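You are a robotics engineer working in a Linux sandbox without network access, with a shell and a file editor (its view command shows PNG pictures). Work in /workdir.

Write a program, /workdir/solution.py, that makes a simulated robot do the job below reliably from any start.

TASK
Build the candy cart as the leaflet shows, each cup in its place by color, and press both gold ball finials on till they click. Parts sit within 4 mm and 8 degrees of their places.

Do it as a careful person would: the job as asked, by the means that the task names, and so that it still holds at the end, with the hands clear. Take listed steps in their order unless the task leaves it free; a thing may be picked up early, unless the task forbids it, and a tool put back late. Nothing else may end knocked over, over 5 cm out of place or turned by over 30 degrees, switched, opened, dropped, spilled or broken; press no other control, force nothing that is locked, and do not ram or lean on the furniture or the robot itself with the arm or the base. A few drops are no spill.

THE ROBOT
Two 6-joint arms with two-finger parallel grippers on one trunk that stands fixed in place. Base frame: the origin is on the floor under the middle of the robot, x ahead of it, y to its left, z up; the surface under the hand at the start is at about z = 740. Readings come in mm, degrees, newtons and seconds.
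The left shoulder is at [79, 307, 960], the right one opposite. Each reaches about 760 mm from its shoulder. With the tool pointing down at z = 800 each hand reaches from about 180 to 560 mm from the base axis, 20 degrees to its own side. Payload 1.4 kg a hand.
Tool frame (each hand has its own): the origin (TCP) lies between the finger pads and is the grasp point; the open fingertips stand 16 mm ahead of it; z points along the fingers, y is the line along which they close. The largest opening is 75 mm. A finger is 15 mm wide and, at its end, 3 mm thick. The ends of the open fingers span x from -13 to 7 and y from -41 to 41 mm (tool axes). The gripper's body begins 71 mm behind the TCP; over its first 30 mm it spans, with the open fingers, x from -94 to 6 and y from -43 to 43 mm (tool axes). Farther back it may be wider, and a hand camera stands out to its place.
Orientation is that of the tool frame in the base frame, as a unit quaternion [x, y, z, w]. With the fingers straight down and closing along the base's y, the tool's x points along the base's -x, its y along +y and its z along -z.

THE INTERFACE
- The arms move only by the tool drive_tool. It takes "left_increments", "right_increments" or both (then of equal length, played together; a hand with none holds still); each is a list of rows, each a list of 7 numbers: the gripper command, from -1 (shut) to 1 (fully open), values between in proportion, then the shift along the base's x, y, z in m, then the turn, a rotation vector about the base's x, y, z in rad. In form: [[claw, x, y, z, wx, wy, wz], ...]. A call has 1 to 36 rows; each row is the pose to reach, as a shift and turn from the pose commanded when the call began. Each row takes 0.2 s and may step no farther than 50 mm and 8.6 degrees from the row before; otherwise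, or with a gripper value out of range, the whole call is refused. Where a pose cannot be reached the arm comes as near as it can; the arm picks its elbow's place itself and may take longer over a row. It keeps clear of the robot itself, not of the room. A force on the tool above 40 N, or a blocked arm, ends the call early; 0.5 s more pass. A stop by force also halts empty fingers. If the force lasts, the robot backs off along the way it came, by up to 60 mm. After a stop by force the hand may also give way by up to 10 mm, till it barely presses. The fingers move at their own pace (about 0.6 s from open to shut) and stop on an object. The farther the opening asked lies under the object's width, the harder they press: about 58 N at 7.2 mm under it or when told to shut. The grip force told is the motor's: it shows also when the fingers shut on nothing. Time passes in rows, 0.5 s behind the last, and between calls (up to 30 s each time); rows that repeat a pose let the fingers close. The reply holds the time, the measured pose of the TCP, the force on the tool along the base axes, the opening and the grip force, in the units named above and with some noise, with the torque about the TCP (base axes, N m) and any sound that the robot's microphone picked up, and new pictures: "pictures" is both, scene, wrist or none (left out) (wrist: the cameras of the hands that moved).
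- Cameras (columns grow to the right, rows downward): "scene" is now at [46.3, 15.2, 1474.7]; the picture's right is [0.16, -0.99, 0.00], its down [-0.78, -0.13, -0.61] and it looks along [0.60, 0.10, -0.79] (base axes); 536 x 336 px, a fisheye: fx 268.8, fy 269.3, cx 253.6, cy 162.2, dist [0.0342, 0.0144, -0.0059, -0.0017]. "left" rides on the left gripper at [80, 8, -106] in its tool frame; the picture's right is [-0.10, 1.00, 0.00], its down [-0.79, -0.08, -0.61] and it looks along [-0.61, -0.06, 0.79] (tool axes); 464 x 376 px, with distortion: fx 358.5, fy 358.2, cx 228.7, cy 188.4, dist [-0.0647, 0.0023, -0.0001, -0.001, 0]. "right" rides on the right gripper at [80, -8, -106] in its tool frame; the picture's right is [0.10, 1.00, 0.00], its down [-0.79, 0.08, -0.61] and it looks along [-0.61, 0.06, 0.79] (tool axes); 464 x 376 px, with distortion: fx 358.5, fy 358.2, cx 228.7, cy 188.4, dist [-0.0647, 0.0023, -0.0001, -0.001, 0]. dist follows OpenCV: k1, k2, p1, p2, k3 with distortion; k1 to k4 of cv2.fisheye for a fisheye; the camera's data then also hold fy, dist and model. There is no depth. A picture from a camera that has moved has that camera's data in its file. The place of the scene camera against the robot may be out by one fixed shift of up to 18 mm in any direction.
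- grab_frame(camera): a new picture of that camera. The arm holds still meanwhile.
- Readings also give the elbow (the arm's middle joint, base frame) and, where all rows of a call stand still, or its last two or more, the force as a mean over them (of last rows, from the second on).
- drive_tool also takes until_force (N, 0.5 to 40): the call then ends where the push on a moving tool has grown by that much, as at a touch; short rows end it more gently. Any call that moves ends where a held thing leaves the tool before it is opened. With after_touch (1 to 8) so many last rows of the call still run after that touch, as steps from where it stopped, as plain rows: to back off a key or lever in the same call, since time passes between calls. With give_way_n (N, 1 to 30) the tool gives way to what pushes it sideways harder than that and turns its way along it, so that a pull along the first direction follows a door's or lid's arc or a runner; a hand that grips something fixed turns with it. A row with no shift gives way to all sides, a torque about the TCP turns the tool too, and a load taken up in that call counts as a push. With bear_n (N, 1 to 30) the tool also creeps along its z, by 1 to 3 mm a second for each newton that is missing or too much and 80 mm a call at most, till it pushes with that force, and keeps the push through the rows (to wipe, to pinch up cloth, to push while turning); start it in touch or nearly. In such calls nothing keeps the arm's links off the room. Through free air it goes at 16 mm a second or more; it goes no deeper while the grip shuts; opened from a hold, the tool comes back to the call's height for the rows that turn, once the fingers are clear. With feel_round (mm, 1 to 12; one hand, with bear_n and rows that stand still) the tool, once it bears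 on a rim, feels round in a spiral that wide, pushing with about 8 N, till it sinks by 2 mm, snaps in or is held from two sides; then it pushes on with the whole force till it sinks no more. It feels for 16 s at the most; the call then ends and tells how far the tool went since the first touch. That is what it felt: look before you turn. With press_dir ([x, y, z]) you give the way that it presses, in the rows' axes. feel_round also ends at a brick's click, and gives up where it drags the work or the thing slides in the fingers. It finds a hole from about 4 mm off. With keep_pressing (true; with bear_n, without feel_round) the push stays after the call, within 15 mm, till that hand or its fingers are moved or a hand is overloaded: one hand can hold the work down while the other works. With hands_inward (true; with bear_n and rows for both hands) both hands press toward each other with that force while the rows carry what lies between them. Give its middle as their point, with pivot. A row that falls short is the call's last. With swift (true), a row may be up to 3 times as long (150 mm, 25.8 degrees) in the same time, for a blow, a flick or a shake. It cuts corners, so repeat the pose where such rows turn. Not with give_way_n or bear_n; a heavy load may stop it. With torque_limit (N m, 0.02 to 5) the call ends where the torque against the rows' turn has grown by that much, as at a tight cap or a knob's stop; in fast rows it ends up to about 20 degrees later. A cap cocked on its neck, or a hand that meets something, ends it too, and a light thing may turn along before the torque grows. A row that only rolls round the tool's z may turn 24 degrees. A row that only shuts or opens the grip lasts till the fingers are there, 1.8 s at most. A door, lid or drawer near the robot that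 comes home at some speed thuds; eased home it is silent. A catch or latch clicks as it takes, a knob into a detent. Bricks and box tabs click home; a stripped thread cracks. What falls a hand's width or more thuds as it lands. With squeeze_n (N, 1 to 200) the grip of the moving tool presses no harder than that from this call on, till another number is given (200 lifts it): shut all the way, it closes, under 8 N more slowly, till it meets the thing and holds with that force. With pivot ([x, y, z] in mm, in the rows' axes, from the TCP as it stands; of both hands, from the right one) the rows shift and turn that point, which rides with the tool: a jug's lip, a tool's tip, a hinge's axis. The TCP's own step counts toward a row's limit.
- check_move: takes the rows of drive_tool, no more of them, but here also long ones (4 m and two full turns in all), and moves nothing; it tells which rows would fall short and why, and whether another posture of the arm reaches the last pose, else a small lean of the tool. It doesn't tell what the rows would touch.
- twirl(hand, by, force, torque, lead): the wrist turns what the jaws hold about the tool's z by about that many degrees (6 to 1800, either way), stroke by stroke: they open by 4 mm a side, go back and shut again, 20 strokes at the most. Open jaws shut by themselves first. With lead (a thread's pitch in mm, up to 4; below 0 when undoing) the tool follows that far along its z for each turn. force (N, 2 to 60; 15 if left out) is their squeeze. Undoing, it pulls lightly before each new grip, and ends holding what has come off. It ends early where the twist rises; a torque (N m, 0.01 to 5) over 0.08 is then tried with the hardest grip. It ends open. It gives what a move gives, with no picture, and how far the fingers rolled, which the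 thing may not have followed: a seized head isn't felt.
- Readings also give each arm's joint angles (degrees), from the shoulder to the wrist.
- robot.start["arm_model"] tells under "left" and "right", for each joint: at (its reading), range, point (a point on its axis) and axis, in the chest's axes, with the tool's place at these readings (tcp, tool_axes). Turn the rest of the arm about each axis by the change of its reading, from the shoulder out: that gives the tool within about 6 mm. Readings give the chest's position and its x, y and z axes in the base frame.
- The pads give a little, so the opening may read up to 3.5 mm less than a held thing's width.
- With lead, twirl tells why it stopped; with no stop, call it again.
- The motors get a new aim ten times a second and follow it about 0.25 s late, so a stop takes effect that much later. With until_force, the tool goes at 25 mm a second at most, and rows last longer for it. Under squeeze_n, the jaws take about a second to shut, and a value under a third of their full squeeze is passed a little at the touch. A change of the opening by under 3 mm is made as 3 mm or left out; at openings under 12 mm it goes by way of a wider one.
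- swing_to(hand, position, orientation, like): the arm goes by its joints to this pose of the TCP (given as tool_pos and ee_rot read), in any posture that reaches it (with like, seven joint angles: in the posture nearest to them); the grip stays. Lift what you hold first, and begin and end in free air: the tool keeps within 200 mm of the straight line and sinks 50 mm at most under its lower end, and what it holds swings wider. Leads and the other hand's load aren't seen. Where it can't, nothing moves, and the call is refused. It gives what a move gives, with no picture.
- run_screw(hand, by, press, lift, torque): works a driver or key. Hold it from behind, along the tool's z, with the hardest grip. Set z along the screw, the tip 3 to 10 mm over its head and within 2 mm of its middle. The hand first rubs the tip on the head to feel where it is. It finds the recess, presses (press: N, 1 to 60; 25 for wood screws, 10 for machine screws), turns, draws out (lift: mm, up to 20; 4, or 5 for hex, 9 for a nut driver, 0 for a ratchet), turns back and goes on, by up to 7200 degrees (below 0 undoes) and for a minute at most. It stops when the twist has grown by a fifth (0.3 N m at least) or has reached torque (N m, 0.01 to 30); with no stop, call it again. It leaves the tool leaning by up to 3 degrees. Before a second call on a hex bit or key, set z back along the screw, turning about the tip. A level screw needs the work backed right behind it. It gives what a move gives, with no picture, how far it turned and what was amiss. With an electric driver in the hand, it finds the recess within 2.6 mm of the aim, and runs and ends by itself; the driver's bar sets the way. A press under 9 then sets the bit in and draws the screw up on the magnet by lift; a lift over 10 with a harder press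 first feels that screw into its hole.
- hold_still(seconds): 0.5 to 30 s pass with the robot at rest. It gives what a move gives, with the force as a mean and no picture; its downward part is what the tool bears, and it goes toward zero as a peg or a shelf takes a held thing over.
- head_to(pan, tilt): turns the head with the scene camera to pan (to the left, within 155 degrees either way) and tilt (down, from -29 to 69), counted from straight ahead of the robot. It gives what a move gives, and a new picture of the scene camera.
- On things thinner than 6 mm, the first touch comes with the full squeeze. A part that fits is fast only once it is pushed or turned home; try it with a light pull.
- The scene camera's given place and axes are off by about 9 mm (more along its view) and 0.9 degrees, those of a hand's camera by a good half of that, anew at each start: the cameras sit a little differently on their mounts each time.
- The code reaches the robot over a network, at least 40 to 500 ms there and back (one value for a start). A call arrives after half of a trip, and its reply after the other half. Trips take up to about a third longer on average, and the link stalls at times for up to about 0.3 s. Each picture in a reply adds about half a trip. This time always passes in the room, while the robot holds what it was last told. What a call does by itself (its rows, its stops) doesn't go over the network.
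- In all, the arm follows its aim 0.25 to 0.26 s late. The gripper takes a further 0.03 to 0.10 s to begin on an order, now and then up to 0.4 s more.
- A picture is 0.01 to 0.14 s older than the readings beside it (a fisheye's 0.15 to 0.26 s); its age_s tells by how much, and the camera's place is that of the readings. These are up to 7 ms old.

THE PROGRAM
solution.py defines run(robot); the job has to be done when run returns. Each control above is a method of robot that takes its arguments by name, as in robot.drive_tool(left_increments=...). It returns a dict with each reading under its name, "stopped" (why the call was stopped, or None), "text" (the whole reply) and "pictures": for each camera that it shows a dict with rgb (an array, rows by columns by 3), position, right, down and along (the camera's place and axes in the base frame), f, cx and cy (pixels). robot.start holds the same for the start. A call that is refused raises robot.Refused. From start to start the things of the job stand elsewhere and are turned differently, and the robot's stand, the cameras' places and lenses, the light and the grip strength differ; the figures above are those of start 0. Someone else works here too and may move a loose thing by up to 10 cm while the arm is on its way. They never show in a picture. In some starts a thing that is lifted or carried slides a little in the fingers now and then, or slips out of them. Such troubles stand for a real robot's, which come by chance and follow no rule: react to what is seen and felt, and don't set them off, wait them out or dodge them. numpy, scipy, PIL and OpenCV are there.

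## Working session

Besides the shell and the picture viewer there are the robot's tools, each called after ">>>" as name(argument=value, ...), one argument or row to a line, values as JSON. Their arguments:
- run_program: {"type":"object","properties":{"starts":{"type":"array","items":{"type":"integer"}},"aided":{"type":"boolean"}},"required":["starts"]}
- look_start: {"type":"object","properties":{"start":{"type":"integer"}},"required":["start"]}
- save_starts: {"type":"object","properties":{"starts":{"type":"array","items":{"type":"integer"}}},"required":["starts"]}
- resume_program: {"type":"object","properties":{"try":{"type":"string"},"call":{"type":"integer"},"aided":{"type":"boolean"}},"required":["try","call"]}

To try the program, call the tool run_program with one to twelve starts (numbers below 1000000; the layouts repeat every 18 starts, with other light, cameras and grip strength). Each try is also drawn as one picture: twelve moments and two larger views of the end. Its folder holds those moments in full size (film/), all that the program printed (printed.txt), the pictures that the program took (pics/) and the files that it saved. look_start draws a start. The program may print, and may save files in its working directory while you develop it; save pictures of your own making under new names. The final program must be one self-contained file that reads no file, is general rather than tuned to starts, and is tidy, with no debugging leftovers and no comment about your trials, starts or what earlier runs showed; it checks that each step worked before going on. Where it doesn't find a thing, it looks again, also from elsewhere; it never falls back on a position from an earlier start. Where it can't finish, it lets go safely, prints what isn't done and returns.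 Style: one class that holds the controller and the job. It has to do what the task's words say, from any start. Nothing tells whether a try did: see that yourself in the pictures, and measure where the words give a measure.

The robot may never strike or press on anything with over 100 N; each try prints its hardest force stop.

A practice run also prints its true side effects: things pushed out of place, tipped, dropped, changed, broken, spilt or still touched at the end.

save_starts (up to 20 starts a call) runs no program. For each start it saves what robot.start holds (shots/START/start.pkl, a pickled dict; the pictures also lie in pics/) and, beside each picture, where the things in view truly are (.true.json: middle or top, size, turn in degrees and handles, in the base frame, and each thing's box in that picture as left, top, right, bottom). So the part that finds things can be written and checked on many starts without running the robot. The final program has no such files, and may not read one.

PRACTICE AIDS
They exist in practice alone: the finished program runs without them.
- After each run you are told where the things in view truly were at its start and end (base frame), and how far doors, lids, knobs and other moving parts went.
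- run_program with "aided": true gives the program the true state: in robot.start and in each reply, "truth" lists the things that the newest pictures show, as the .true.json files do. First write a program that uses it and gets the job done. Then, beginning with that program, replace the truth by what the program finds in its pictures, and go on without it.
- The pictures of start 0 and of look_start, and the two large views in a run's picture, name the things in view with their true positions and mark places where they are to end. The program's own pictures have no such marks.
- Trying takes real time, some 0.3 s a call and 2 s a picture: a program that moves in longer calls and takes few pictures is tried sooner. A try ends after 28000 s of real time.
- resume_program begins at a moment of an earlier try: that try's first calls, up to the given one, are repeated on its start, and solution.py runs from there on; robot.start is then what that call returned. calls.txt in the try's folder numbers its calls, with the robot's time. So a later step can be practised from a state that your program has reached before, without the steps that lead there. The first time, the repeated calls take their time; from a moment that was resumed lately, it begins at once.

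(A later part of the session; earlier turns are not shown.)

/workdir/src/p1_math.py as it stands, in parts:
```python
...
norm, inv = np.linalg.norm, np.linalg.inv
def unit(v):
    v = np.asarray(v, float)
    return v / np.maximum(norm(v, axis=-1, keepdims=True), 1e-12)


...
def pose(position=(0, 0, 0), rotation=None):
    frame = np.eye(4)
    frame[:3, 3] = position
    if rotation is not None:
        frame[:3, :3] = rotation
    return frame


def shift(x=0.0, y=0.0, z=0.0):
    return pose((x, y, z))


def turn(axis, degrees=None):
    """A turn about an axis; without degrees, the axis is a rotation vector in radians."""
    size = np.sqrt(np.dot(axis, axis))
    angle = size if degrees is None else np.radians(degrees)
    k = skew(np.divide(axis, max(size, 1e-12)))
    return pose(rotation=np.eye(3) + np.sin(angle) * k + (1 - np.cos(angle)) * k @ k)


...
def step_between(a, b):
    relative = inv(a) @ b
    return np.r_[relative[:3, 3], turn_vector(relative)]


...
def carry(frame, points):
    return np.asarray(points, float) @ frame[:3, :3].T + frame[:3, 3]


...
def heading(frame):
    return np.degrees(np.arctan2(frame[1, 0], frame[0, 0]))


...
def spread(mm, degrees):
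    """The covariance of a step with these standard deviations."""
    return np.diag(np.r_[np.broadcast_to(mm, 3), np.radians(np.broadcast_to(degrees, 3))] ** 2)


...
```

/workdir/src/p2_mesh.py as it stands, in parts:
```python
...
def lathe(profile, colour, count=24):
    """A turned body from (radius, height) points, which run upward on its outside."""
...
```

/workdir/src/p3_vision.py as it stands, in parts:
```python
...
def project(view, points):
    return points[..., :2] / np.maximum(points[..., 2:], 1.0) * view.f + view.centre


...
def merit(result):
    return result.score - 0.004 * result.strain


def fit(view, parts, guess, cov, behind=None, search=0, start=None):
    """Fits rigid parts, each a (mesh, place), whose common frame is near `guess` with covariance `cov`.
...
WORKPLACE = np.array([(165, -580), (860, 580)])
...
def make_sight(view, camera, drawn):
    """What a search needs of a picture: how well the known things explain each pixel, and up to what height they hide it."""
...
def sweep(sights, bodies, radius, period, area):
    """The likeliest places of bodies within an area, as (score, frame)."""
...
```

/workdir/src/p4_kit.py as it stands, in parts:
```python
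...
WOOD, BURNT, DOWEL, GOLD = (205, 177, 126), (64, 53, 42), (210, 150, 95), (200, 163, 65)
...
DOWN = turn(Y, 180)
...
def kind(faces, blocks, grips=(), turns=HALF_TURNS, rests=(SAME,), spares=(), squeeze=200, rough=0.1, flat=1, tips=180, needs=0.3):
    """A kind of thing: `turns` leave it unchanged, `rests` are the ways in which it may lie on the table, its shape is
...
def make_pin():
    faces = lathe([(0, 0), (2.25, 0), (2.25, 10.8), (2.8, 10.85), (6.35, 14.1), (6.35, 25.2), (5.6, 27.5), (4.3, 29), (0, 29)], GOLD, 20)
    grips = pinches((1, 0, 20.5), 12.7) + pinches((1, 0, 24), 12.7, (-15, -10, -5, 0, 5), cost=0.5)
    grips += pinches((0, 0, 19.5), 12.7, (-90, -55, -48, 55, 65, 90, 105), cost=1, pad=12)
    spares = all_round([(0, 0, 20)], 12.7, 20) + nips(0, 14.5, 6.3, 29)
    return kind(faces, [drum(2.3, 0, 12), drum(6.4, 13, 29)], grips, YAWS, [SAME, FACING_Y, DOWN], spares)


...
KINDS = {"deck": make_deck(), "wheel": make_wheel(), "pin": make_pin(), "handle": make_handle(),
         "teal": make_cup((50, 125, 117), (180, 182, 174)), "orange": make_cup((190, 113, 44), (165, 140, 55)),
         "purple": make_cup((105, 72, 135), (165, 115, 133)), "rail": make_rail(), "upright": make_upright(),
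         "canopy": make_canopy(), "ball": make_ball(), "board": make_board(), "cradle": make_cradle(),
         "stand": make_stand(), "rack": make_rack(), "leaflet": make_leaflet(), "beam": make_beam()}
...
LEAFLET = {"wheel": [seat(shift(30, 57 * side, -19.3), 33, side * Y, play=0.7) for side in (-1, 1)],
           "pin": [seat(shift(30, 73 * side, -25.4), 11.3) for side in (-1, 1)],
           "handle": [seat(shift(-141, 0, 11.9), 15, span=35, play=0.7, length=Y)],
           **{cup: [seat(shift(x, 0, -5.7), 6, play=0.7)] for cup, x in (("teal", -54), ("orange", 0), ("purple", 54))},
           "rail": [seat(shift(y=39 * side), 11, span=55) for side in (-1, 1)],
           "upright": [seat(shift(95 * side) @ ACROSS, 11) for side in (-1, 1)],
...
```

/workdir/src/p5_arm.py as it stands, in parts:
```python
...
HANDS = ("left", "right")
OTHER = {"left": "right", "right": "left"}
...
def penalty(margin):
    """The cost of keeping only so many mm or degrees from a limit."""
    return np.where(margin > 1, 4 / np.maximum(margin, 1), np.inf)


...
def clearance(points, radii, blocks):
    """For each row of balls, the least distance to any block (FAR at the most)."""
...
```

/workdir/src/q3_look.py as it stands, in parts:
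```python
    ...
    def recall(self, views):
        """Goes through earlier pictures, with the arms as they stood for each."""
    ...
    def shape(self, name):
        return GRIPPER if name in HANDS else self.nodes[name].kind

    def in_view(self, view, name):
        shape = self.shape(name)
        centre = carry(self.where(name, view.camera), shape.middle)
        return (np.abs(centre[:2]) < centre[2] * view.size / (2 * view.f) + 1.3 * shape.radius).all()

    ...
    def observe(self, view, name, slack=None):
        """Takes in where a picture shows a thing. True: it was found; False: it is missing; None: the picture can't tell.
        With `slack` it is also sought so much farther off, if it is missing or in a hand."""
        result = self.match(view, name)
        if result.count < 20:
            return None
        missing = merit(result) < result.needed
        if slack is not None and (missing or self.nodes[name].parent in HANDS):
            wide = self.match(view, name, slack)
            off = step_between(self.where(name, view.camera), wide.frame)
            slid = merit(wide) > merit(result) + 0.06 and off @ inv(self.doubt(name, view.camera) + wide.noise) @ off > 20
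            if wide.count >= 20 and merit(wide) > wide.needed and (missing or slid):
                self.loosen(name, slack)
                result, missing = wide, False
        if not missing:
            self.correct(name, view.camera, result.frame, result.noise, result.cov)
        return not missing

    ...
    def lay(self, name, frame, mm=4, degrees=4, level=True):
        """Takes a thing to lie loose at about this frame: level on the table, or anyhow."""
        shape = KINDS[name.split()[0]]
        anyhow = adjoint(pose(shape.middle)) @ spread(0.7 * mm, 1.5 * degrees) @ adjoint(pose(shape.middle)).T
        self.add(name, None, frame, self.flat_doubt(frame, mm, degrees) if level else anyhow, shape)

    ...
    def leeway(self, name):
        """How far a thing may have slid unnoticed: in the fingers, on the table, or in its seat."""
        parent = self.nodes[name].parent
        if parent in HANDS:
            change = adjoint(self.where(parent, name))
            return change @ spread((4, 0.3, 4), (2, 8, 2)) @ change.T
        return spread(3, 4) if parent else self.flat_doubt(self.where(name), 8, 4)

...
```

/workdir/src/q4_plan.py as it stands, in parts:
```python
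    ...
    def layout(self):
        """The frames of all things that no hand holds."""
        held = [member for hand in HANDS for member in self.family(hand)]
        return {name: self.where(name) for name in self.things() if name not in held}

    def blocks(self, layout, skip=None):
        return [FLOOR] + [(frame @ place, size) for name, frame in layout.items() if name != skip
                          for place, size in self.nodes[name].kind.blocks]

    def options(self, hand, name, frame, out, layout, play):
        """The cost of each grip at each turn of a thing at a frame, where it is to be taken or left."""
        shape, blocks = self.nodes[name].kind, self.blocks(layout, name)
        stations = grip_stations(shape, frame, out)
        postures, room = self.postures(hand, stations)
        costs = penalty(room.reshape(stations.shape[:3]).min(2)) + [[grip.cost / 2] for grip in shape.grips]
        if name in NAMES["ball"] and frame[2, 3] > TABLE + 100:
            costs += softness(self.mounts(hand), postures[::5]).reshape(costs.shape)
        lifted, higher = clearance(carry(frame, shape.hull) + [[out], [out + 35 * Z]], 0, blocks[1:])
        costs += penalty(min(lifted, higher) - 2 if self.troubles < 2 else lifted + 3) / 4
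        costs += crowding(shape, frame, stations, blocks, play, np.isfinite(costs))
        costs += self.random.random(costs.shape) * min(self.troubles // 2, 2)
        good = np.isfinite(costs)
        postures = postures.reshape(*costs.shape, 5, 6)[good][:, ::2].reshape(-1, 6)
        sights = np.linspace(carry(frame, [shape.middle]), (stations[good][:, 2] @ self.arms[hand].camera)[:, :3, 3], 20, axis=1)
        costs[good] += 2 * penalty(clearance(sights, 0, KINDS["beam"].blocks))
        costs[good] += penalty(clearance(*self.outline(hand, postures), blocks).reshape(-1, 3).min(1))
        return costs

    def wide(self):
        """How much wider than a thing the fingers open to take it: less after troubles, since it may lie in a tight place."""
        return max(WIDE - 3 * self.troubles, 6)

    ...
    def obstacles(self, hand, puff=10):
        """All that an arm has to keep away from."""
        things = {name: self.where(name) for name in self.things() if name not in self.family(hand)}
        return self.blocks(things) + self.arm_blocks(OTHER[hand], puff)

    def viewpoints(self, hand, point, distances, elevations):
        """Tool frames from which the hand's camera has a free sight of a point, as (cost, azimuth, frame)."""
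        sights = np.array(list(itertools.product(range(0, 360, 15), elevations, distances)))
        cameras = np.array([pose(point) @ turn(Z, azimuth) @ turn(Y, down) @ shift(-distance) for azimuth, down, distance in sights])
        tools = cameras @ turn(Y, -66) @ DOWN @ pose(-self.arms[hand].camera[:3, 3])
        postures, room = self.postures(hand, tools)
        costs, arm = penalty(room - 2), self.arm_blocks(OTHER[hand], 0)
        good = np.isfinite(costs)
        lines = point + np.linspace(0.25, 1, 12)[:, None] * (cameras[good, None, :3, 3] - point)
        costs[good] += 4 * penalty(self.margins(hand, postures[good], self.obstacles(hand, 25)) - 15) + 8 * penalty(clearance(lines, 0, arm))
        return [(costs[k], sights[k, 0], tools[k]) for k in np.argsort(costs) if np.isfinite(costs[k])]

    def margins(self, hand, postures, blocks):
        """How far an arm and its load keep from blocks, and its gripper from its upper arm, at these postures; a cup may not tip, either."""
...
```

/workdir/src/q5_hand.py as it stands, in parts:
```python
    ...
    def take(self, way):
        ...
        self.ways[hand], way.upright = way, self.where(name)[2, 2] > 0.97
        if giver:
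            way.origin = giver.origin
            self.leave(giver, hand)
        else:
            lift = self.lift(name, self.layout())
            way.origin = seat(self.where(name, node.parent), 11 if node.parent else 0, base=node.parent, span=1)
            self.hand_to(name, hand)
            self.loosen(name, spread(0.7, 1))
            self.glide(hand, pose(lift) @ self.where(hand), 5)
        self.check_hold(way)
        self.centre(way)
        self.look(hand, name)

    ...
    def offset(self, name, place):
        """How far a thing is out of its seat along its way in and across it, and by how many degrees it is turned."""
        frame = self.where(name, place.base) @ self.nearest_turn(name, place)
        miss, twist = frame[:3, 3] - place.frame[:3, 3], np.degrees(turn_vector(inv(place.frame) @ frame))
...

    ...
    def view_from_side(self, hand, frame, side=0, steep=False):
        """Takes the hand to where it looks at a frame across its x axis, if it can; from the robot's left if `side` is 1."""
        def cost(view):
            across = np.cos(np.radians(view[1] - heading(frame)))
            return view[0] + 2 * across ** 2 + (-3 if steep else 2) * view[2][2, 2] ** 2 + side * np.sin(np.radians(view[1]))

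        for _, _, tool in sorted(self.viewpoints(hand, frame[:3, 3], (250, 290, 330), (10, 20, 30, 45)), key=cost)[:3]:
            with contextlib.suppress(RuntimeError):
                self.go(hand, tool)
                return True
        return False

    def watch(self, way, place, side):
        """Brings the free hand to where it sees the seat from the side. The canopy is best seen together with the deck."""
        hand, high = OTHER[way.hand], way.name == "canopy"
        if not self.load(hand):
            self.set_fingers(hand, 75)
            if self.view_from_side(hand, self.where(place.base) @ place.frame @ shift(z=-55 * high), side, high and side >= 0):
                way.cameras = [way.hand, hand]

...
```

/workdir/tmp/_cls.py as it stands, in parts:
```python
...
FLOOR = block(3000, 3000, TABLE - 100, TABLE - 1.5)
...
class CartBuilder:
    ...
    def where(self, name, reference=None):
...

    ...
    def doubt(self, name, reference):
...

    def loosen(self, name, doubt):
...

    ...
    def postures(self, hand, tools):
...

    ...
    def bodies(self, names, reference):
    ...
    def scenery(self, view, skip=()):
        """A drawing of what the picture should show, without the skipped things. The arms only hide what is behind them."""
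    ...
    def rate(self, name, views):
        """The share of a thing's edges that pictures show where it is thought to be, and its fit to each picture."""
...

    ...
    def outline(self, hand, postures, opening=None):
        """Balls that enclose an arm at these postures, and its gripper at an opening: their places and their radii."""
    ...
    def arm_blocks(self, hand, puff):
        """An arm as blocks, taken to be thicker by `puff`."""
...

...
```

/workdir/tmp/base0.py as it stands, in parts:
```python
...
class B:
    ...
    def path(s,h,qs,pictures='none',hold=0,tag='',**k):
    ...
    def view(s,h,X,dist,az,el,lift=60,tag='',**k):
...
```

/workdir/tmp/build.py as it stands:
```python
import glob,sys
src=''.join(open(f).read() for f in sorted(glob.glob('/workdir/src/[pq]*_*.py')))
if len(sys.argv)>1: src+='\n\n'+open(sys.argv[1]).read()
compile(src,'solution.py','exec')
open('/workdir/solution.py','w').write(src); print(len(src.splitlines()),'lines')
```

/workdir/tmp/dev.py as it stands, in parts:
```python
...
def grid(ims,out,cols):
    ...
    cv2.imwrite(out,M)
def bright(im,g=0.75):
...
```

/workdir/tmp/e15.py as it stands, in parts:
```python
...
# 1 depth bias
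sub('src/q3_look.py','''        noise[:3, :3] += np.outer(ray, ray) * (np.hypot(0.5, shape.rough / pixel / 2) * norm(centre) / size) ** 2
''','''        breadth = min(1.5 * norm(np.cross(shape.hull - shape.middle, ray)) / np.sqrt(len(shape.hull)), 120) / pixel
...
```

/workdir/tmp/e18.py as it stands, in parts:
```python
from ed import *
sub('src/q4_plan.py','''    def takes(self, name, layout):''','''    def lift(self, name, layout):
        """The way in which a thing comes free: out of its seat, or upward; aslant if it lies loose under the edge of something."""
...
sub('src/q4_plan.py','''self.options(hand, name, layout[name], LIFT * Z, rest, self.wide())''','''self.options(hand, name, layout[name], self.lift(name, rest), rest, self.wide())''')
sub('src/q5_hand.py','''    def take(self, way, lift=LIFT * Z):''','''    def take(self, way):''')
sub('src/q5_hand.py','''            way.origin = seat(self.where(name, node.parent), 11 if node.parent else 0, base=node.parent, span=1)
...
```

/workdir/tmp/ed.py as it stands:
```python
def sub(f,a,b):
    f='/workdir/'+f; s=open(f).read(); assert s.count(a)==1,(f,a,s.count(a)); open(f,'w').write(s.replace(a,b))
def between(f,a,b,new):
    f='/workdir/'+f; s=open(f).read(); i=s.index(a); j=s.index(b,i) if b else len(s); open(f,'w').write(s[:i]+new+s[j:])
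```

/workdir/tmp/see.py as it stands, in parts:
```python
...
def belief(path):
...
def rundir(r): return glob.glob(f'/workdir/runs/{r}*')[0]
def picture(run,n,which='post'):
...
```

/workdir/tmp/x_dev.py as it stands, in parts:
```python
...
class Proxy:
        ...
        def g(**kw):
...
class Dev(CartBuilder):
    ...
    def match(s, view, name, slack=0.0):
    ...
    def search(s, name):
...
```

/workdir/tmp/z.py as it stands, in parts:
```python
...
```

```bash
cd /workdir/tmp; cat > e19.py <<'EOF'
from ed import *
sub('src/q4_plan.py','''        lines = point + np.linspace(0.25, 1, 12)[:, None] * (cameras[good, None, :3, 3] - point)
        costs[good] += 4 * penalty(self.margins(hand, postures[good], self.obstacles(hand, 25)) - 15) + 8 * penalty(clearance(lines, 0, arm))
''','''        lines = np.linspace([point], cameras[good, :3, 3], 60, axis=1)
        costs[good] += 4 * penalty(self.margins(hand, postures[good], self.obstacles(hand, 25)) - 15)
        costs[good] += 8 * penalty(clearance(lines[:, 15::4], 0, arm)) + 5 * (clearance(lines[:, 2:], 0, self.blocks(self.layout())) < 0)
''')
sub('src/q5_hand.py','''(250, 290, 330), (10, 20, 30, 45))''','''(210, 250, 290, 330), (10, 20, 30, 45, 60))''')
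sub('src/q5_hand.py','''            if self.view_from_side(hand, self.where(place.base) @ place.frame @ shift(z=-55 * high), side, high and side >= 0):
''','''            mouth = self.where(place.base) @ pose(place.way * (-55 if high else place.depth + 5)) @ place.frame
            if self.view_from_side(hand, mouth, side, high and side >= 0):
''')
EOF
python3 e19.py; python3 build.py x_dev.py; cat > vp.py <<'EOF'
from see import *
import time
for r,n in [a.split(':') for a in sys.argv[1:]]:
    b,v=picture(r,int(n),'pre'); way=[w for w in b.ways.values() if w.name!='board' or len(b.ways)==1][0]; hand=OTHER[way.hand]
    place=min(LEAFLET[way.name.split()[0]],key=lambda p:b.offset(way.name,p)[1]); high=way.name=='canopy'
    mouth=b.where(place.base)@pose(place.way*(-55 if high else place.depth+5))@place.frame
    t=time.time(); V=b.viewpoints(hand,mouth[:3,3],(210,250,290,330),(10,20,30,45,60)); print(r,n,way.name,way.hand,mouth[:3,3],round(heading(mouth)),len(V),f'{time.time()-t:.1f}s')
    def cost(view): return view[0]+2*np.cos(np.radians(view[1]-heading(mouth)))**2+2*view[2][2,2]**2
    for x in sorted(V,key=cost)[:4]:
        c=(x[2]@b.arms[hand].camera)[:3,3]-mouth[:3,3]; print('   ',round(cost(x),1),round(x[0],1),'az',x[1],'el',round(np.degrees(np.arcsin(c[2]/norm(c)))),'d',round(norm(c)))
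EOF
OMP_NUM_THREADS=1 python3 vp.py 034_start54:246 034_start58:312 034_start58:143 034_start55:560
```

```text
2293 lines
034_start54 246 pin 1 left [304.94 -66.3  796.4 ] 150 2 0.1s
    16.1 14.1 az 15 el 20 d 330
    16.4 14.0 az 0 el 20 d 330
034_start58 312 pin 2 right [477.02  82.2  796.35] -169 50 0.1s
    4.3 1.7 az 0 el 10 d 250
    5.2 1.9 az 0 el 30 d 330
    6.2 3.3 az 0 el 20 d 330
    6.2 3.6 az 15 el 10 d 250
034_start58 143 wheel 2 left [443.46 239.83 786.29] -166 0 0.1s
034_start55 560 ball 1 left [454.42 104.   939.22] 44 33 0.1s
    2.6 1.0 az 90 el 10 d 290
    2.6 1.0 az 90 el 10 d 330
    3.0 1.0 az 90 el 20 d 290
    3.0 1.1 az 90 el 20 d 330
```

```bash
cd /workdir/tmp; cat > vp2.py <<'EOF'
from see import *
for r,n in [a.split(':') for a in sys.argv[1:]]:
    b,v=picture(r,int(n),'pre'); way=[w for w in b.ways.values() if w.name!='board' or len(b.ways)==1][0]; hand=OTHER[way.hand]
    place=min(LEAFLET[way.name.split()[0]],key=lambda p:b.offset(way.name,p)[1]); high=way.name=='canopy'
    point=(b.where(place.base)@pose(place.way*(-55 if high else place.depth+5))@place.frame)[:3,3]
    sights = np.array(list(itertools.product(range(0, 360, 15), (10,20,30,45,60), (170,210,250,290,330,380))))
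    cameras = np.array([pose(point) @ turn(Z, azimuth) @ turn(Y, down) @ shift(-distance) for azimuth, down, distance in sights])
    for roll in (0,-40,40,-80,80):
      tools = cameras @ turn(X,roll)@turn(Y, -66) @ DOWN @ pose(-b.arms[hand].camera[:3, 3])
      P,room=b.postures(hand,tools); g=room>3; arm=b.arm_blocks(OTHER[hand],0)
      m=b.margins(hand,P[g],b.obstacles(hand,25)); lines=np.linspace([point], cameras[g, :3, 3], 60, axis=1); l1=clearance(lines[:,15::4],0,arm); l2=clearance(lines[:,2:],0,b.blocks(b.layout()))
      ok=(m>16)&(l1>1)
      print(r,n,roll,'reach',g.sum(),'margin',(m>16).sum(),'line',(l1>1).sum(),'both',ok.sum(),'free',(ok&(l2>0)).sum(), [tuple(map(int,s))+(int(mm),) for s,mm in zip(sights[g][ok&(l2>0)],m[ok&(l2>0)])][:6])
EOF
OMP_NUM_THREADS=1 python3 vp2.py 034_start54:246 034_start58:143 034_start54:130
```

```text
034_start54 246 0 reach 317 margin 4 line 216 both 4 free 0 []
034_start54 246 -40 reach 224 margin 2 line 129 both 2 free 1 [(15, 30, 380, 30)]
034_start54 246 40 reach 234 margin 3 line 145 both 3 free 3 [(15, 30, 380, 17), (75, 20, 380, 17), (90, 10, 330, 29)]
034_start54 246 -80 reach 142 margin 2 line 77 both 1 free 1 [(15, 30, 330, 18)]
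034_start54 246 80 reach 144 margin 1 line 62 both 1 free 1 [(75, 20, 330, 16)]
034_start58 143 0 reach 105 margin 0 line 97 both 0 free 0 []
034_start58 143 -40 reach 140 margin 4 line 115 both 4 free 4 [(30, 10, 170, 16), (45, 10, 210, 21), (45, 10, 250, 18), (45, 10, 290, 16)]
034_start58 143 40 reach 139 margin 1 line 133 both 1 free 1 [(30, 20, 380, 17)]
034_start58 143 -80 reach 139 margin 0 line 118 both 0 free 0 []
034_start58 143 80 reach 137 margin 2 line 131 both 2 free 2 [(0, 20, 250, 16), (15, 20, 330, 20)]
034_start54 130 0 reach 50 margin 36 line 50 both 36 free 36 [(285, 10, 290, 29), (285, 10, 330, 21), (285, 10, 380, 31), (285, 20, 290, 59), (285, 20, 330, 60), (285, 20, 380, 60)]
034_start54 130 -40 reach 69 margin 54 line 69 both 54 free 54 [(0, 10, 170, 30), (0, 10, 210, 51), (0, 10, 250, 60), (0, 10, 290, 60), (0, 10, 330, 60), (0, 20, 210, 60)]
034_start54 130 40 reach 77 margin 40 line 77 both 40 free 40 [(270, 20, 330, 18), (270, 20, 380, 23), (270, 30, 250, 31), (270, 30, 290, 38), (270, 30, 330, 41), (270, 30, 380, 52)]
034_start54 130 -80 reach 97 margin 45 line 97 both 45 free 45 [(0, 10, 290, 21), (0, 10, 330, 24), (0, 20, 250, 20), (0, 20, 290, 57), (0, 20, 330, 53), (0, 20, 380, 60)]
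034_start54 130 80 reach 111 margin 52 line 111 both 52 free 52 [(270, 20, 380, 18), (270, 30, 250, 18), (270, 30, 290, 33), (270, 30, 330, 36), (270, 30, 380, 48), (270, 45, 170, 20)]
```

```bash
cd /workdir/tmp; cat > vp3.py <<'EOF'
from see import *
for r,n in [a.split(':') for a in sys.argv[1:]]:
    b,v=picture(r,int(n),'pre'); way=[w for w in b.ways.values() if w.name!='board' or len(b.ways)==1][0]; hand=OTHER[way.hand]
    place=min(LEAFLET[way.name.split()[0]],key=lambda p:b.offset(way.name,p)[1]); high=way.name=='canopy'
    point=(b.where(place.base)@pose(place.way*(-55 if high else place.depth+5))@place.frame)[:3,3]
    sights = np.array(list(itertools.product(range(0, 360, 15), (10,20,30,45,60), (170,210,250,290,330,380))))
    cameras = np.array([pose(point) @ turn(Z, azimuth) @ turn(Y, down) @ shift(-distance) for azimuth, down, distance in sights])
    tools = cameras @turn(Y, -66) @ DOWN @ pose(-b.arms[hand].camera[:3, 3])
    P,room=b.postures(hand,tools); g=room>3; L=b.layout(); O=b.outline(hand,P[g],75)
    C={k:clearance(*O,b.blocks({k:L[k]})[1:]) for k in L}; C['floor']=clearance(*O,[FLOOR]); C['other']=clearance(*O,b.arm_blocks(OTHER[hand],25)); C['own']=b.margins(hand,P[g],[])
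    print(r,n,g.sum(),{k:int((c<16).sum()) for k,c in C.items() if (c<16).any()}, 'open',b.arms[hand].opening)
    M=np.min(list(C.values()),0)
    for i in np.argsort(-M)[:12]: print('  ',sights[g][i],round(M[i]),min(C,key=lambda k:C[k][i]),tools[g][i][:3,3])
EOF
OMP_NUM_THREADS=1 python3 vp3.py 034_start54:246 034_start58:143
```

```text
034_start54 246 317 {'beam': 62, 'deck': 3, 'wheel 1': 29, 'board': 4, 'other': 306, 'own': 19} open 11.0
   [ 15  20 380] 48 own [  85.67 -117.3   910.29]
   [  0  20 380] 41 other [ 79.94 -58.81 910.29]
   [ 15  20 330] 17 beam [ 131.06 -105.14  893.19]
   [  0  20 330] 17 beam [126.93 -58.81 893.19]
   [ 75  20 380] 16 other [ 239.47 -281.69  910.29]
   [ 15  30 380] 16 other [ 108.08 -111.3   947.63]
   [ 30  20 330] 8 own [ 147.03 -148.82  893.19]
   [  0  20 290] 7 beam [164.52 -58.81 879.51]
   [ 30  30 380] 3 own [ 126.43 -160.72  947.63]
   [  0  30 380] 2 other [103.14 -58.81 947.63]
   [345  20 330] 0 other [134.93 -13.   893.19]
   [ 75  10 330] -7 other [ 247.98 -249.93  860.81]
034_start58 143 105 {'beam': 14, 'deck': 17, 'wheel 1': 15, 'board': 2, 'other': 103} open 75.0
   [ 30  10 250] 16 other [341.32 190.66 837.  ]
   [ 45  10 210] 11 deck [385.38 193.75 830.05]
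   [ 30  10 210] 11 deck [375.43 210.35 830.05]
   [ 45  20 380] 7 other [278.58  86.95 900.32]
   [ 45  10 250] 2 other [357.52 165.89 837.  ]
   [ 15  10 210] 1 other [370.12 228.97 830.05]
   [ 15  10 170] 1 wheel 1 [408.17 239.16 823.11]
   [ 45  10 170] -3 wheel 1 [413.23 221.6  823.11]
   [ 60  10 170] -3 wheel 1 [418.98 214.4  823.11]
   [ 30  10 170] -3 wheel 1 [409.54 230.05 823.11]
   [ 30  10 290] -7 beam [307.2  170.96 843.94]
   [ 30  20 250] -7 other [350.43 195.92 855.86]
```

```bash
cd /workdir/tmp; cat > e20.py <<'EOF'
from ed import *
sub('src/q4_plan.py','''        sights = np.array(list(itertools.product(range(0, 360, 15), elevations, distances)))
        cameras = np.array([pose(point) @ turn(Z, azimuth) @ turn(Y, down) @ shift(-distance) for azimuth, down, distance in sights])
''','''        sights = np.array(list(itertools.product(range(0, 360, 15), elevations, distances, (0, -40, 40))))
        cameras = np.array([pose(point) @ turn(Z, azimuth) @ turn(Y, down) @ shift(-far) @ turn(X, roll) for azimuth, down, far, roll in sights])
''')
sub('src/q4_plan.py','''        costs, arm = penalty(room - 2), self.arm_blocks(OTHER[hand], 0)''','''        costs, arm = penalty(room - 2) + np.abs(sights[:, 2:]) @ (0.005, 0.02), self.arm_blocks(OTHER[hand], 0)''')
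sub('src/q5_hand.py','''(210, 250, 290, 330), (10, 20, 30, 45, 60))''','''(240, 280, 330, 380), (10, 20, 30, 45, 60))''')
EOF
python3 e20.py; python3 build.py x_dev.py; cat > pinfit.py <<'EOF'
from see import *
import re
P=[]
for d in sorted(glob.glob('/workdir/runs/03[234]*')):
    st=0
    for l in open(d+'/dbg.txt'):
        m=re.search(r' take (pin \d)',l)
        if m: name=m[1]; st=1; continue
        m=re.match(r'\[(\d+)\]  look . (deck:\S+ )?pin',l)
        if st and m:
            P.append((d.split('/')[-1],int(m[1]),name,'stand' if st<3 else 'hand')); st=st+1 if st<4 else 0
print(len(P)); V=[(picture(r,n,'pre'),name,k) for r,n,name,k in P]
def test(profile,label):
    K=kind(lathe(profile,GOLD,20),KINDS['pin'].blocks); R={'stand':[],'hand':[]}
    for (b,v),name,k in V:
        b.nodes[name].kind=K; g=b.where(name,v.camera); c=carry(g,K.middle); ray=g[:3,:3].T@unit(c)
        cov=spread(1.5,2); cov[:3,:3]+=np.outer(ray,ray)*100
        r=fit(v,b.bodies([name],name),g,cov,b.scenery(v,[name]),5)
        if r.count>25 and r.score>0.4: R[k].append((np.degrees(np.arccos(abs(ray[2]))),(carry(r.frame,K.middle)-c)@unit(c),r.score,np.degrees(step_between(g,r.frame)[3:]@unit(np.cross(Z,ray)))))
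    s=label
    for k,a in R.items():
        a=np.array(a)
        for lo,hi in((0,28),(28,90)):
            q=a[(a[:,0]>lo)&(a[:,0]<=hi)]; s+=f' | {k}{lo} n{len(q)} d{q[:,1].mean():5.1f}±{q[:,1].std():.1f} s{q[:,2].mean():.3f} t{q[:,3].mean():4.1f}±{q[:,3].std():.1f}'
    print(s,flush=True)
def prof(R=6.35,z0=14.1,z1=25.2,r2=5.6,z2=27.5,r3=4.3,top=29): return [(0,0),(2.25,0),(2.25,10.8),(2.8,10.85),(R,z0),(R,z1),(r2,z2),(r3,top),(0,top)]
for kw in eval(sys.argv[1]): test(prof(**kw),f'{str(kw):28s}')
EOF
OMP_NUM_THREADS=1 python3 pinfit.py "[{},dict(r3=4.15),dict(r3=4.0),dict(r3=4.15,R=6.2),dict(r3=4.15,R=6.5),dict(r3=4.15,z0=15),dict(r3=4.15,z0=13.3),dict(r3=4.15,z1=24.3),dict(r3=4.15,z1=26),dict(r3=4.15,top=28.5),dict(r3=4.15,top=29.5)]"
```

```text
2293 lines
116
{}                           | stand0 n32 d  2.1±1.8 s0.707 t-0.8±1.2 | stand28 n26 d  3.3±2.8 s0.656 t-0.2±0.6 | hand0 n24 d  3.6±3.0 s0.661 t-0.2±1.1 | hand28 n25 d  2.5±2.8 s0.519 t-0.2±0.7
{'r3': 4.15}                 | stand0 n32 d  0.9±1.9 s0.720 t-0.8±1.2 | stand28 n26 d  2.9±2.7 s0.661 t-0.4±0.5 | hand0 n23 d  1.3±2.9 s0.680 t-0.4±1.2 | hand28 n25 d  1.9±2.6 s0.514 t-0.5±0.7
{'r3': 4.0}                  | stand0 n32 d -0.0±2.1 s0.708 t-0.9±1.2 | stand28 n26 d  2.8±2.7 s0.663 t-0.5±0.5 | hand0 n21 d -0.6±2.6 s0.676 t-0.6±1.2 | hand28 n27 d  1.5±2.8 s0.505 t-0.7±0.8
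{'r3': 4.15, 'R': 6.2}       | stand0 n32 d -1.5±1.9 s0.707 t-0.9±1.3 | stand28 n26 d  1.5±3.2 s0.645 t-0.7±0.5 | hand0 n25 d  0.3±3.1 s0.638 t-0.3±1.1 | hand28 n26 d  1.3±2.9 s0.500 t-0.4±0.8
{'r3': 4.15, 'R': 6.5}       | stand0 n32 d  3.4±2.0 s0.724 t-0.7±1.3 | stand28 n26 d  4.5±2.4 s0.663 t-0.0±0.6 | hand0 n22 d  2.9±2.9 s0.698 t-0.5±1.2 | hand28 n26 d  2.4±2.7 s0.509 t-0.4±0.7
{'r3': 4.15, 'z0': 15}       | stand0 n32 d  0.6±1.7 s0.721 t-0.7±1.2 | stand28 n26 d  1.9±2.6 s0.637 t-0.7±0.6 | hand0 n25 d  1.0±2.7 s0.655 t-0.2±1.1 | hand28 n26 d  0.8±2.7 s0.478 t-0.4±0.7
{'r3': 4.15, 'z0': 13.3}     | stand0 n32 d  0.8±2.2 s0.714 t-0.7±1.2 | stand28 n26 d  3.7±2.6 s0.654 t-0.2±0.5 | hand0 n23 d  1.7±3.3 s0.693 t-0.5±1.3 | hand28 n26 d  3.5±3.1 s0.529 t-0.0±0.6
{'r3': 4.15, 'z1': 24.3}     | stand0 n32 d  0.0±1.9 s0.716 t-1.0±1.3 | stand28 n26 d  2.8±2.8 s0.652 t-0.4±0.6 | hand0 n24 d  0.9±3.1 s0.663 t-0.5±1.1 | hand28 n25 d  1.9±2.8 s0.519 t-0.5±0.7
{'r3': 4.15, 'z1': 26}       | stand0 n32 d  1.8±1.9 s0.715 t-0.6±1.2 | stand28 n26 d  3.3±2.7 s0.661 t-0.3±0.5 | hand0 n24 d  2.0±2.9 s0.678 t-0.2±1.2 | hand28 n26 d  2.0±2.7 s0.516 t-0.4±0.7
{'r3': 4.15, 'top': 28.5}    | stand0 n28 d -3.4±7.0 s0.551 t-0.4±0.9 | stand28 n26 d  1.6±2.4 s0.563 t 0.1±0.7 | hand0 n21 d -1.7±3.5 s0.496 t-0.8±1.1 | hand28 n20 d -0.4±3.0 s0.445 t-0.3±0.8
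{'r3': 4.15, 'top': 29.5}    | stand0 n32 d  0.8±2.0 s0.718 t-1.0±1.3 | stand28 n26 d  4.1±3.1 s0.651 t-0.8±0.5 | hand0 n24 d  1.6±3.0 s0.672 t-0.6±1.1 | hand28 n26 d  3.9±2.7 s0.515 t-0.6±0.8
```

```bash
cd /workdir/tmp; sed -i 's/(2.8, 10.85), (6.35, 14.1), (6.35, 25.2), (5.6, 27.5), (4.3, 29)/(2.8, 10.85), (6.3, 14.1), (6.3, 25.2), (5.5, 27.5), (4.1, 29)/' ../src/p4_kit.py; python3 build.py x_dev.py; grep -B5 "put pin" ../runs/034_start55/dbg.txt ../runs/034_start57/dbg.txt -h | cut -c1-150
```

```text
2293 lines
[157]   adv 7.3 [-3.6 -2.   3.4  0.8] -> [-2.8  1.1 -1.1  0.6] -1.1
[158]   adv 2.3 [-2.8  1.1 -1.1  0.6] -> [-2.3 -1.4 -1.7  0.6] -1.7
[159]  look r deck:0.82/867/5/2.3 pin 1:0.00/0/0/0.0
[159]   in hand [-1.3 -0.  -0.2  0.1  0.6 -0. ]
[163]  look r deck:0.80/770/2/1.1 pin 1:0.61/16/0/0.7
[163] ** put pin 1 r deck x2 [-0.1  1.  -0.2  0.6]
--
[211]   adv -2.0 [ 0.5 -2.   1.9  0.3] -> [1.1 0.6 1.6 0.5] 1.6
[212]   adv -2.0 [1.1 0.6 1.6 0.5] -> [ 0.8 -0.7  0.1  0.3] 0.1
[213]  look r deck:0.84/794/2/1.1 pin 2:0.00/0/0/0.0
[213]   in hand [ 0.7  0.   4.3 -0.2  4.9  0. ]
[217]  look r deck:0.80/841/5/2.0 pin 2:0.00/0/0/0.0
[217] ** put pin 2 r deck x1 [ 0.7  0.2 -5.5  0.7]
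--
[320]   adv 2.3 [ 0.5 -0.8  6.2  0.4] -> [ 0.1 -1.2  1.6  0.2] 1.6
[321]   adv -2.0 [ 0.1 -1.2  1.6  0.2] -> [ 0.2  0.1 -0.2  0.2] -0.2
[322]  look l deck:0.70/515/2/1.1 pin 1:0.12/40/2/2.0 pin 1:0.24/54/15/12.7
[322]   in hand [-1.1  0.   2.7 -0.   1.6  0. ]
[326]  look l deck:0.73/631/6/1.7 pin 1:0.53/48/3/3.1
[326] ** put pin 1 l deck x1 [-0.   0.3 -1.2  0.6]
--
[366]   adv 7.3 [-0.4 -0.7  5.5  0.3] -> [-0.2  0.6  7.4  0.3] 7.4
[367]   adv 2.3 [-0.2  0.6  7.4  0.3] -> [0.4 0.6 0.2 0.1] 0.2
[368]  look l deck:0.77/800/2/0.6 pin 2:0.00/0/0/0.0
[368]   in hand [ 0.1  0.   0.6 -0.1 -0.2  0. ]
[372]  look l deck:0.76/728/10/2.5 pin 2:0.00/0/0/0.0
[372] ** put pin 2 l deck x2 [-0.8  0.  -1.1  0.6]
```

```bash
cd /workdir/runs; awk '/take pin 2/{f=1} f{print; n++} n>14{exit}' 034_start55/dbg.txt | cut -c1-170; grep -h "held 1[01]\.\|in hand" 034*/dbg.txt | grep -A1 "held 1[01]\." | grep -v "^--" | cut -c1-70 | paste - - ; cd ../tmp;  OMP_NUM_THREADS=1 python3 z.py 034_start55 183:pin_2@45 185:pin_2@45 190:pin_2@45 196:pin_2+deck@45 204:pin_2+deck@45
```

```text
[177]  take pin 2 right #13 w12.7 cost 2.5 tilt 5 at [ 277.6 -376.9  772. ]
[180]  look r pin 2:0.60/52/5/5.0
[183]  look r pin 2:0.60/57/2/2.9
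[191]  look r pin 2:0.60/39/1/4.2 pin 2:0.60/39/0/4.2
[191]   held 11.2 [-0.9  0.  -1.1  0.   0.7 -0. ]
[193]  look r deck:0.76/771/6/2.5 pin 2:0.23/23/0/5.3 pin 2:0.49/31/4/9.9
[195]  look r deck:0.84/353/0/0.3 pin 2:0.32/24/2/4.4 pin 2:0.39/16/1/1.4
[201]  look r deck:0.85/350/4/1.2 pin 2:0.21/30/1/2.1 pin 2:0.37/21/3/1.9
[209]   adv 7.3 [-1.9 -0.3 15.4  1.4] -> [-1.   0.8  6.4  0.1] 6.4
[210]   adv 2.3 [-1.   0.8  6.4  0.1] -> [ 0.5 -2.   1.9  0.3] 1.9
[211]   adv -2.0 [ 0.5 -2.   1.9  0.3] -> [1.1 0.6 1.6 0.5] 1.6
[212]   adv -2.0 [1.1 0.6 1.6 0.5] -> [ 0.8 -0.7  0.1  0.3] 0.1
[213]  look r deck:0.84/794/2/1.1 pin 2:0.00/0/0/0.0
[213]   in hand [ 0.7  0.   4.3 -0.2  4.9  0. ]
[217]  look r deck:0.80/841/5/2.0 pin 2:0.00/0/0/0.0
[136]   held 11.3 [-0.8  0.1  0.3 -0.1  1.   0. ]	[198]   in hand [ 0.5 -0.   2.6  0.2 -7.5 -0.1]
[235]   held 11.0 [ 1.5 -0.1  2.   1.  -5.7  0.2]	[368]   held 11.0 [ 0.6 -0.   0.8  0.7 -6.2  0.2]
[398]   in hand [ 1.6  0.   0.2 -0.2 -2.8 -0. ]	[129]   held 11.2 [-0.8 -0.1 -0.4  0.1  0.1 -0. ]
[159]   in hand [-1.3 -0.  -0.2  0.1  0.6 -0. ]	[191]   held 11.2 [-0.9  0.  -1.1  0.   0.7 -0. ]
[213]   in hand [ 0.7  0.   4.3 -0.2  4.9  0. ]	[145]   held 11.3 [-0.3  0.  -0.5 -0.   0.3  0. ]
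[162]   in hand [ 1.2 -0.  -1.4 -0.1 -2.   0.1]	[180]   held 11.3 [-0.5 -0.1  0.9  0.1 -0.5  0.1]
[189]   in hand [-0.2  0.   0.3 -0.  -2.9 -0. ]	[307]   held 11.2 [ 0.1  0.   3.  -0.   0.3  0. ]
[322]   in hand [-1.1  0.   2.7 -0.   1.6  0. ]	[338]   held 11.0 [-0.3 -0.   0.2  0.1  0.  -0. ]
[368]   in hand [ 0.1  0.   0.6 -0.1 -0.2  0. ]	[258]   held 11.2 [ 0.5 -0.  -0.8 -0.  -0.3 -0. ]
[277]   in hand [ 0.6 -0.  -0.9  0.1  0.8  0. ]	[295]   held 11.2 [ 0.5  0.   1.  -0.1 -0.1  0.1]
[422]   in hand [ 1.9 -0.1 -0.3  0.2 -1.6 -0.1]	[130]   held 11.2 [ 0.6 -0.   3.1  0.  -0.3 -0. ]
[164]   in hand [ 0.4 -0.1  3.2  0.3 -0.8  0. ]	[182]   held 11.2 [-1.   0.  -1.3 -0.1  0.2  0.1]
[197]   in hand [ 0.2 -0.  -2.  -0.  -1.2  0. ]	
```

View /tmp/see.png

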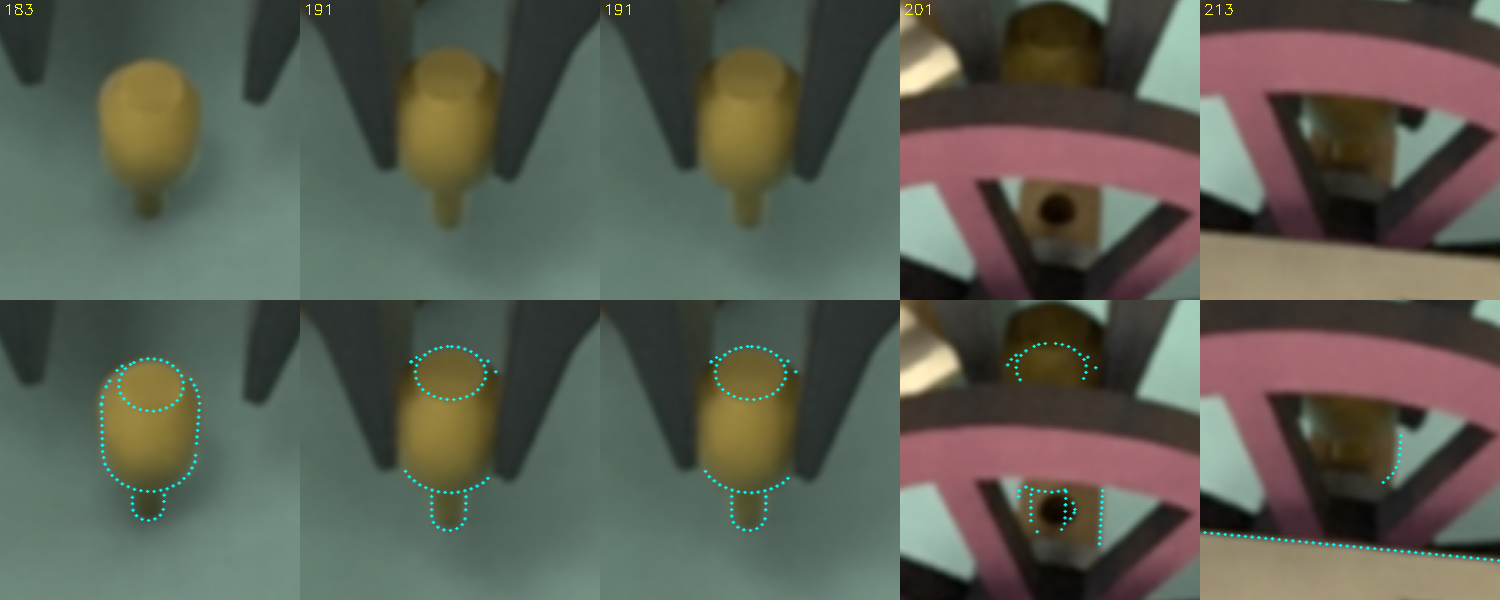

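```bash
cd /workdir/tmp; cat > e21.py <<'EOF'
from ed import *
sub('src/q3_look.py','''        missing = merit(result) < result.needed
        if slack is not None and (missing or self.nodes[name].parent in HANDS):
''','''        missing, held = merit(result) < result.needed, self.nodes[name].parent in HANDS
        if slack is not None and (missing or held):
''')
sub('src/q3_look.py','''            slid = merit(wide) > merit(result) + 0.06 and off @ inv(self.doubt(name, view.camera) + wide.noise) @ off > 20
            if wide.count >= 20 and merit(wide) > wide.needed and (missing or slid):
''','''            slid = (merit(wide) - merit(result) - 0.04) * wide.count > 8 and off @ inv(self.doubt(name, view.camera) + wide.noise) @ off > 20
            if wide.count >= 20 and merit(wide) > wide.needed and (slid or not held):
''')
sub('src/q4_plan.py','''        costs[good] += 2 * penalty(clearance(sights, 0, KINDS["beam"].blocks))
''','''        costs[good] += 2 * penalty(clearance(sights, 0, KINDS["beam"].blocks)) + (clearance(sights[:, 2:], 0, blocks) < 2)
''')
sub('src/q5_hand.py','''            self.loosen(name, spread(0.7, 1))
''','''            self.loosen(name, spread(0.5, 0.8) + self.leeway(name) / 16)
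''')
EOF
python3 e21.py; python3 build.py x_dev.py; cat > lost.py <<'EOF'
from see import *
run=sys.argv[1]; name=sys.argv[2].replace('_',' '); T=shift(*eval(sys.argv[3])); ims=[]
for n in range(*eval(sys.argv[4])):
    if not os.path.exists(f'{rundir(run)}/pic{n}.pkl'): continue
    b0,v=picture(run,n,'pre'); b=belief(f'{rundir(run)}/ck{sys.argv[5]}.pkl'); list(itertools.islice(b.recall([v]),1)); b.lay(name,T)
    c=project(v,carry(b.where(name,v.camera),b.shape(name).middle)); 
    if not b.in_view(v,name): continue
    r=b.match(v,name); h=25; s=75/h; M=np.array([[s,0,75-s*c[0]],[0,s,75-s*c[1]]]); im=cv2.warpAffine(np.ascontiguousarray(bright(v.image)[...,::-1]),M,(150,150),flags=cv2.INTER_CUBIC)
    cv2.putText(im,f'{n}{v.cam[0]} {r.score:.2f}/{r.count}',(2,12),0,0.4,(0,255,255)); ims.append(im)
grid(ims,'/tmp/see.png',8)
EOF
OMP_NUM_THREADS=1 python3 lost.py 034_start57 pin_2 "(286,-51,740)" "(0,91)" 90; head -12 ../runs/034_start57/dbg.txt | cut -c1-150
```

```text
2293 lines
[0] == step survey t=0
[30]   find rack 12 True [345.  356.1 758. ] -> [345.  356.1 758. ] [ 0. -0.  1.]
[30]   find deck 12 True [495.9  94.4 806. ] -> [495.9  94.4 806. ] [0. 0. 1.]
[30]   find canopy 12 True [ 549.8 -176.   757.3] -> [ 552.3 -177.5  757.2] [-0.  0.  1.]
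[30] !! find pin 2 12 False [   0.    0. 5000.] -> [   0.    0. 5000.] [0. 0. 1.]
[33]  look s deck:0.58/213/1/2.0
[60] !! find pin 2 12 False [   0.    0. 5000.] -> [   0.    0. 5000.] [0. 0. 1.]
[60] !! TROUBLE the pin 2 is nowhere to be seen
[60] == step wheel t=120
[63]  look s deck:0.59/216/0/0.4
[90] !! at pin 2 None [285.4 -52.4 754.5] x [1. 0. 0.] y [-0.  1.  0.] z [-0. -0.  1.]
[90]  take deck left #7 w17 cost 0.8 tilt 10 at [499.9 122.1 817. ]Traceback (most recent call last):
  File "/workdir/tmp/lost.py", line 5, in <module>
    b0,v=picture(run,n,'pre'); b=belief(f'{rundir(run)}/ck{sys.argv[5]}.pkl'); list(itertools.islice(b.recall([v]),1)); b.lay(name,T)
                                 ~~~~~~^^^^^^^^^^^^^^^^^^^^^^^^^^^^^^^^^^^^^^
  File "/workdir/tmp/see.py", line 4, in belief
    b=CartBuilder.__new__(CartBuilder); b.__dict__.update(pickle.load(open(path,'rb')))
                                                                      ~~~~^^^^^^^^^^^
FileNotFoundError: [Errno 2] No such file or directory: '/workdir/runs/034_start57/ck90.pkl'
```

View /tmp/see.png

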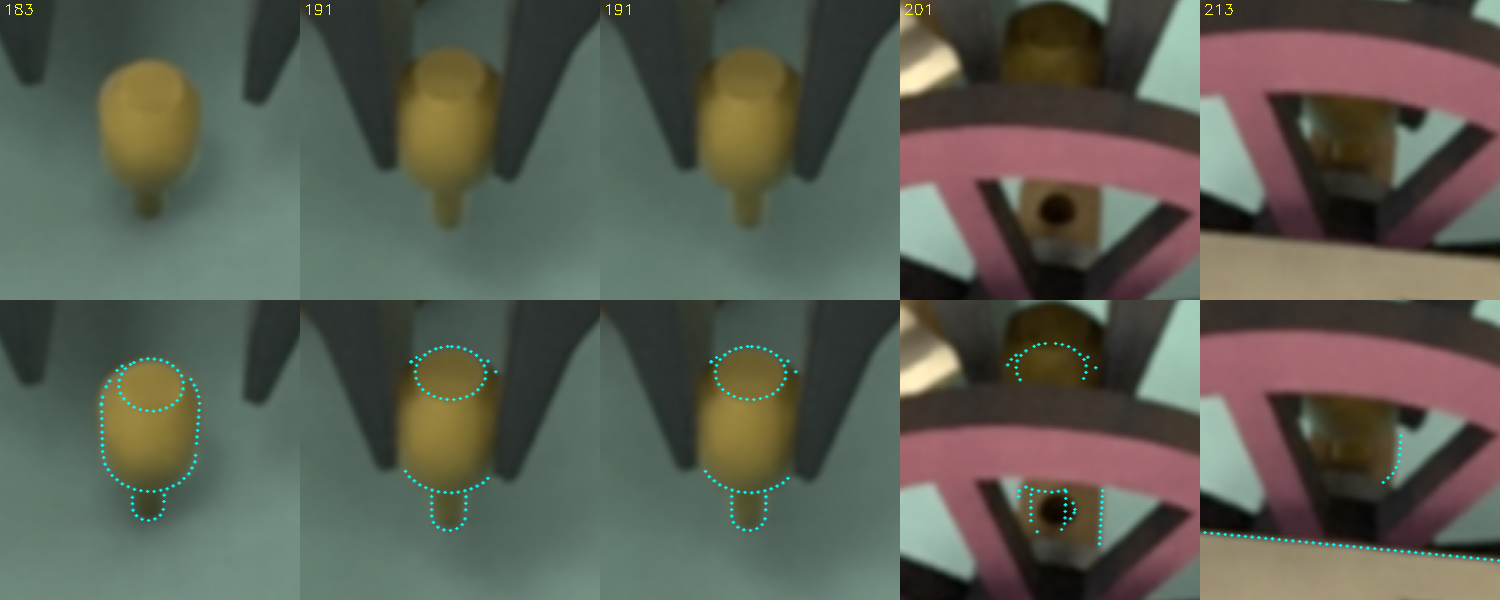

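```bash
cd /workdir/tmp; OMP_NUM_THREADS=1 python3 lost.py 034_start57 pin_2 "(286,-51,740)" "(0,91)" 60; cat > f2.py <<'EOF'
from see import *
run=sys.argv[1]; name=sys.argv[2].replace('_',' '); b=belief(f'{rundir(run)}/ck{sys.argv[4]}.pkl')
V=[picture(run,n,'pre')[1] for n in range(*eval(sys.argv[3])) if os.path.exists(f'{rundir(run)}/pic{n}.pkl')]
names=[name]; shape=b.nodes[name].kind
sights=[make_sight(v,b.where(v.camera),b.scenery(v,names)) for v in b.recall(V)]
for rest in shape.rests:
    upright=[t for t in rest@shape.turns@inv(rest) if t[2,2]>0.999]; bodies=[(m,rest@f) for m,f in b.bodies(names,name)]
    for score,frame in sweep(sights,bodies,shape.radius,360/len(upright) if len(upright)<3 else 1,WORKPLACE)[:3]:
        b.lay(name,frame@rest); e,fits=b.rate(name,V); print(round(rest[2,2]),frame[:2,3],f'score {score:.2f} edges {e:.2f}',[(round(r.score,2),r.count) for r,_ in fits if r.count])
EOF
OMP_NUM_THREADS=1 python3 f2.py 034_start57 pin_2 "(0,31)" 60
```

```text
1 [282.5 -52.5] score 0.43 edges 0.62 [(np.float64(0.63), 29), (np.float64(0.64), 27), (np.float64(0.65), 25), (np.float64(0.65), 27)]
1 [ 447.5 -490. ] score 0.37 edges 0.26 [(np.float64(0.27), 10), (np.float64(0.29), 28)]
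1 [ 465.  -532.5] score 0.33 edges 0.14 [(np.float64(0.19), 11), (np.float64(0.14), 28)]
0 [ 470. -515.] score 0.39 edges 0.20 [(np.float64(0.22), 11), (np.float64(0.22), 38)]
0 [ 455. -535.] score 0.39 edges 0.13 [(np.float64(0.25), 12), (np.float64(0.11), 43)]
0 [ 435. -510.] score 0.39 edges 0.23 [(np.float64(0.27), 13), (np.float64(0.24), 45)]
-1 [285.  -52.5] score 0.43 edges 0.38 [(np.float64(0.39), 41), (np.float64(0.57), 26), (np.float64(0.32), 33), (np.float64(0.34), 35)]
-1 [ 452.5 -495. ] score 0.35 edges 0.23 [(np.float64(0.14), 12), (np.float64(0.29), 38)]
-1 [ 460. -510.] score 0.30 edges 0.12 [(np.float64(0.3), 9), (np.float64(0.1), 43)]
```

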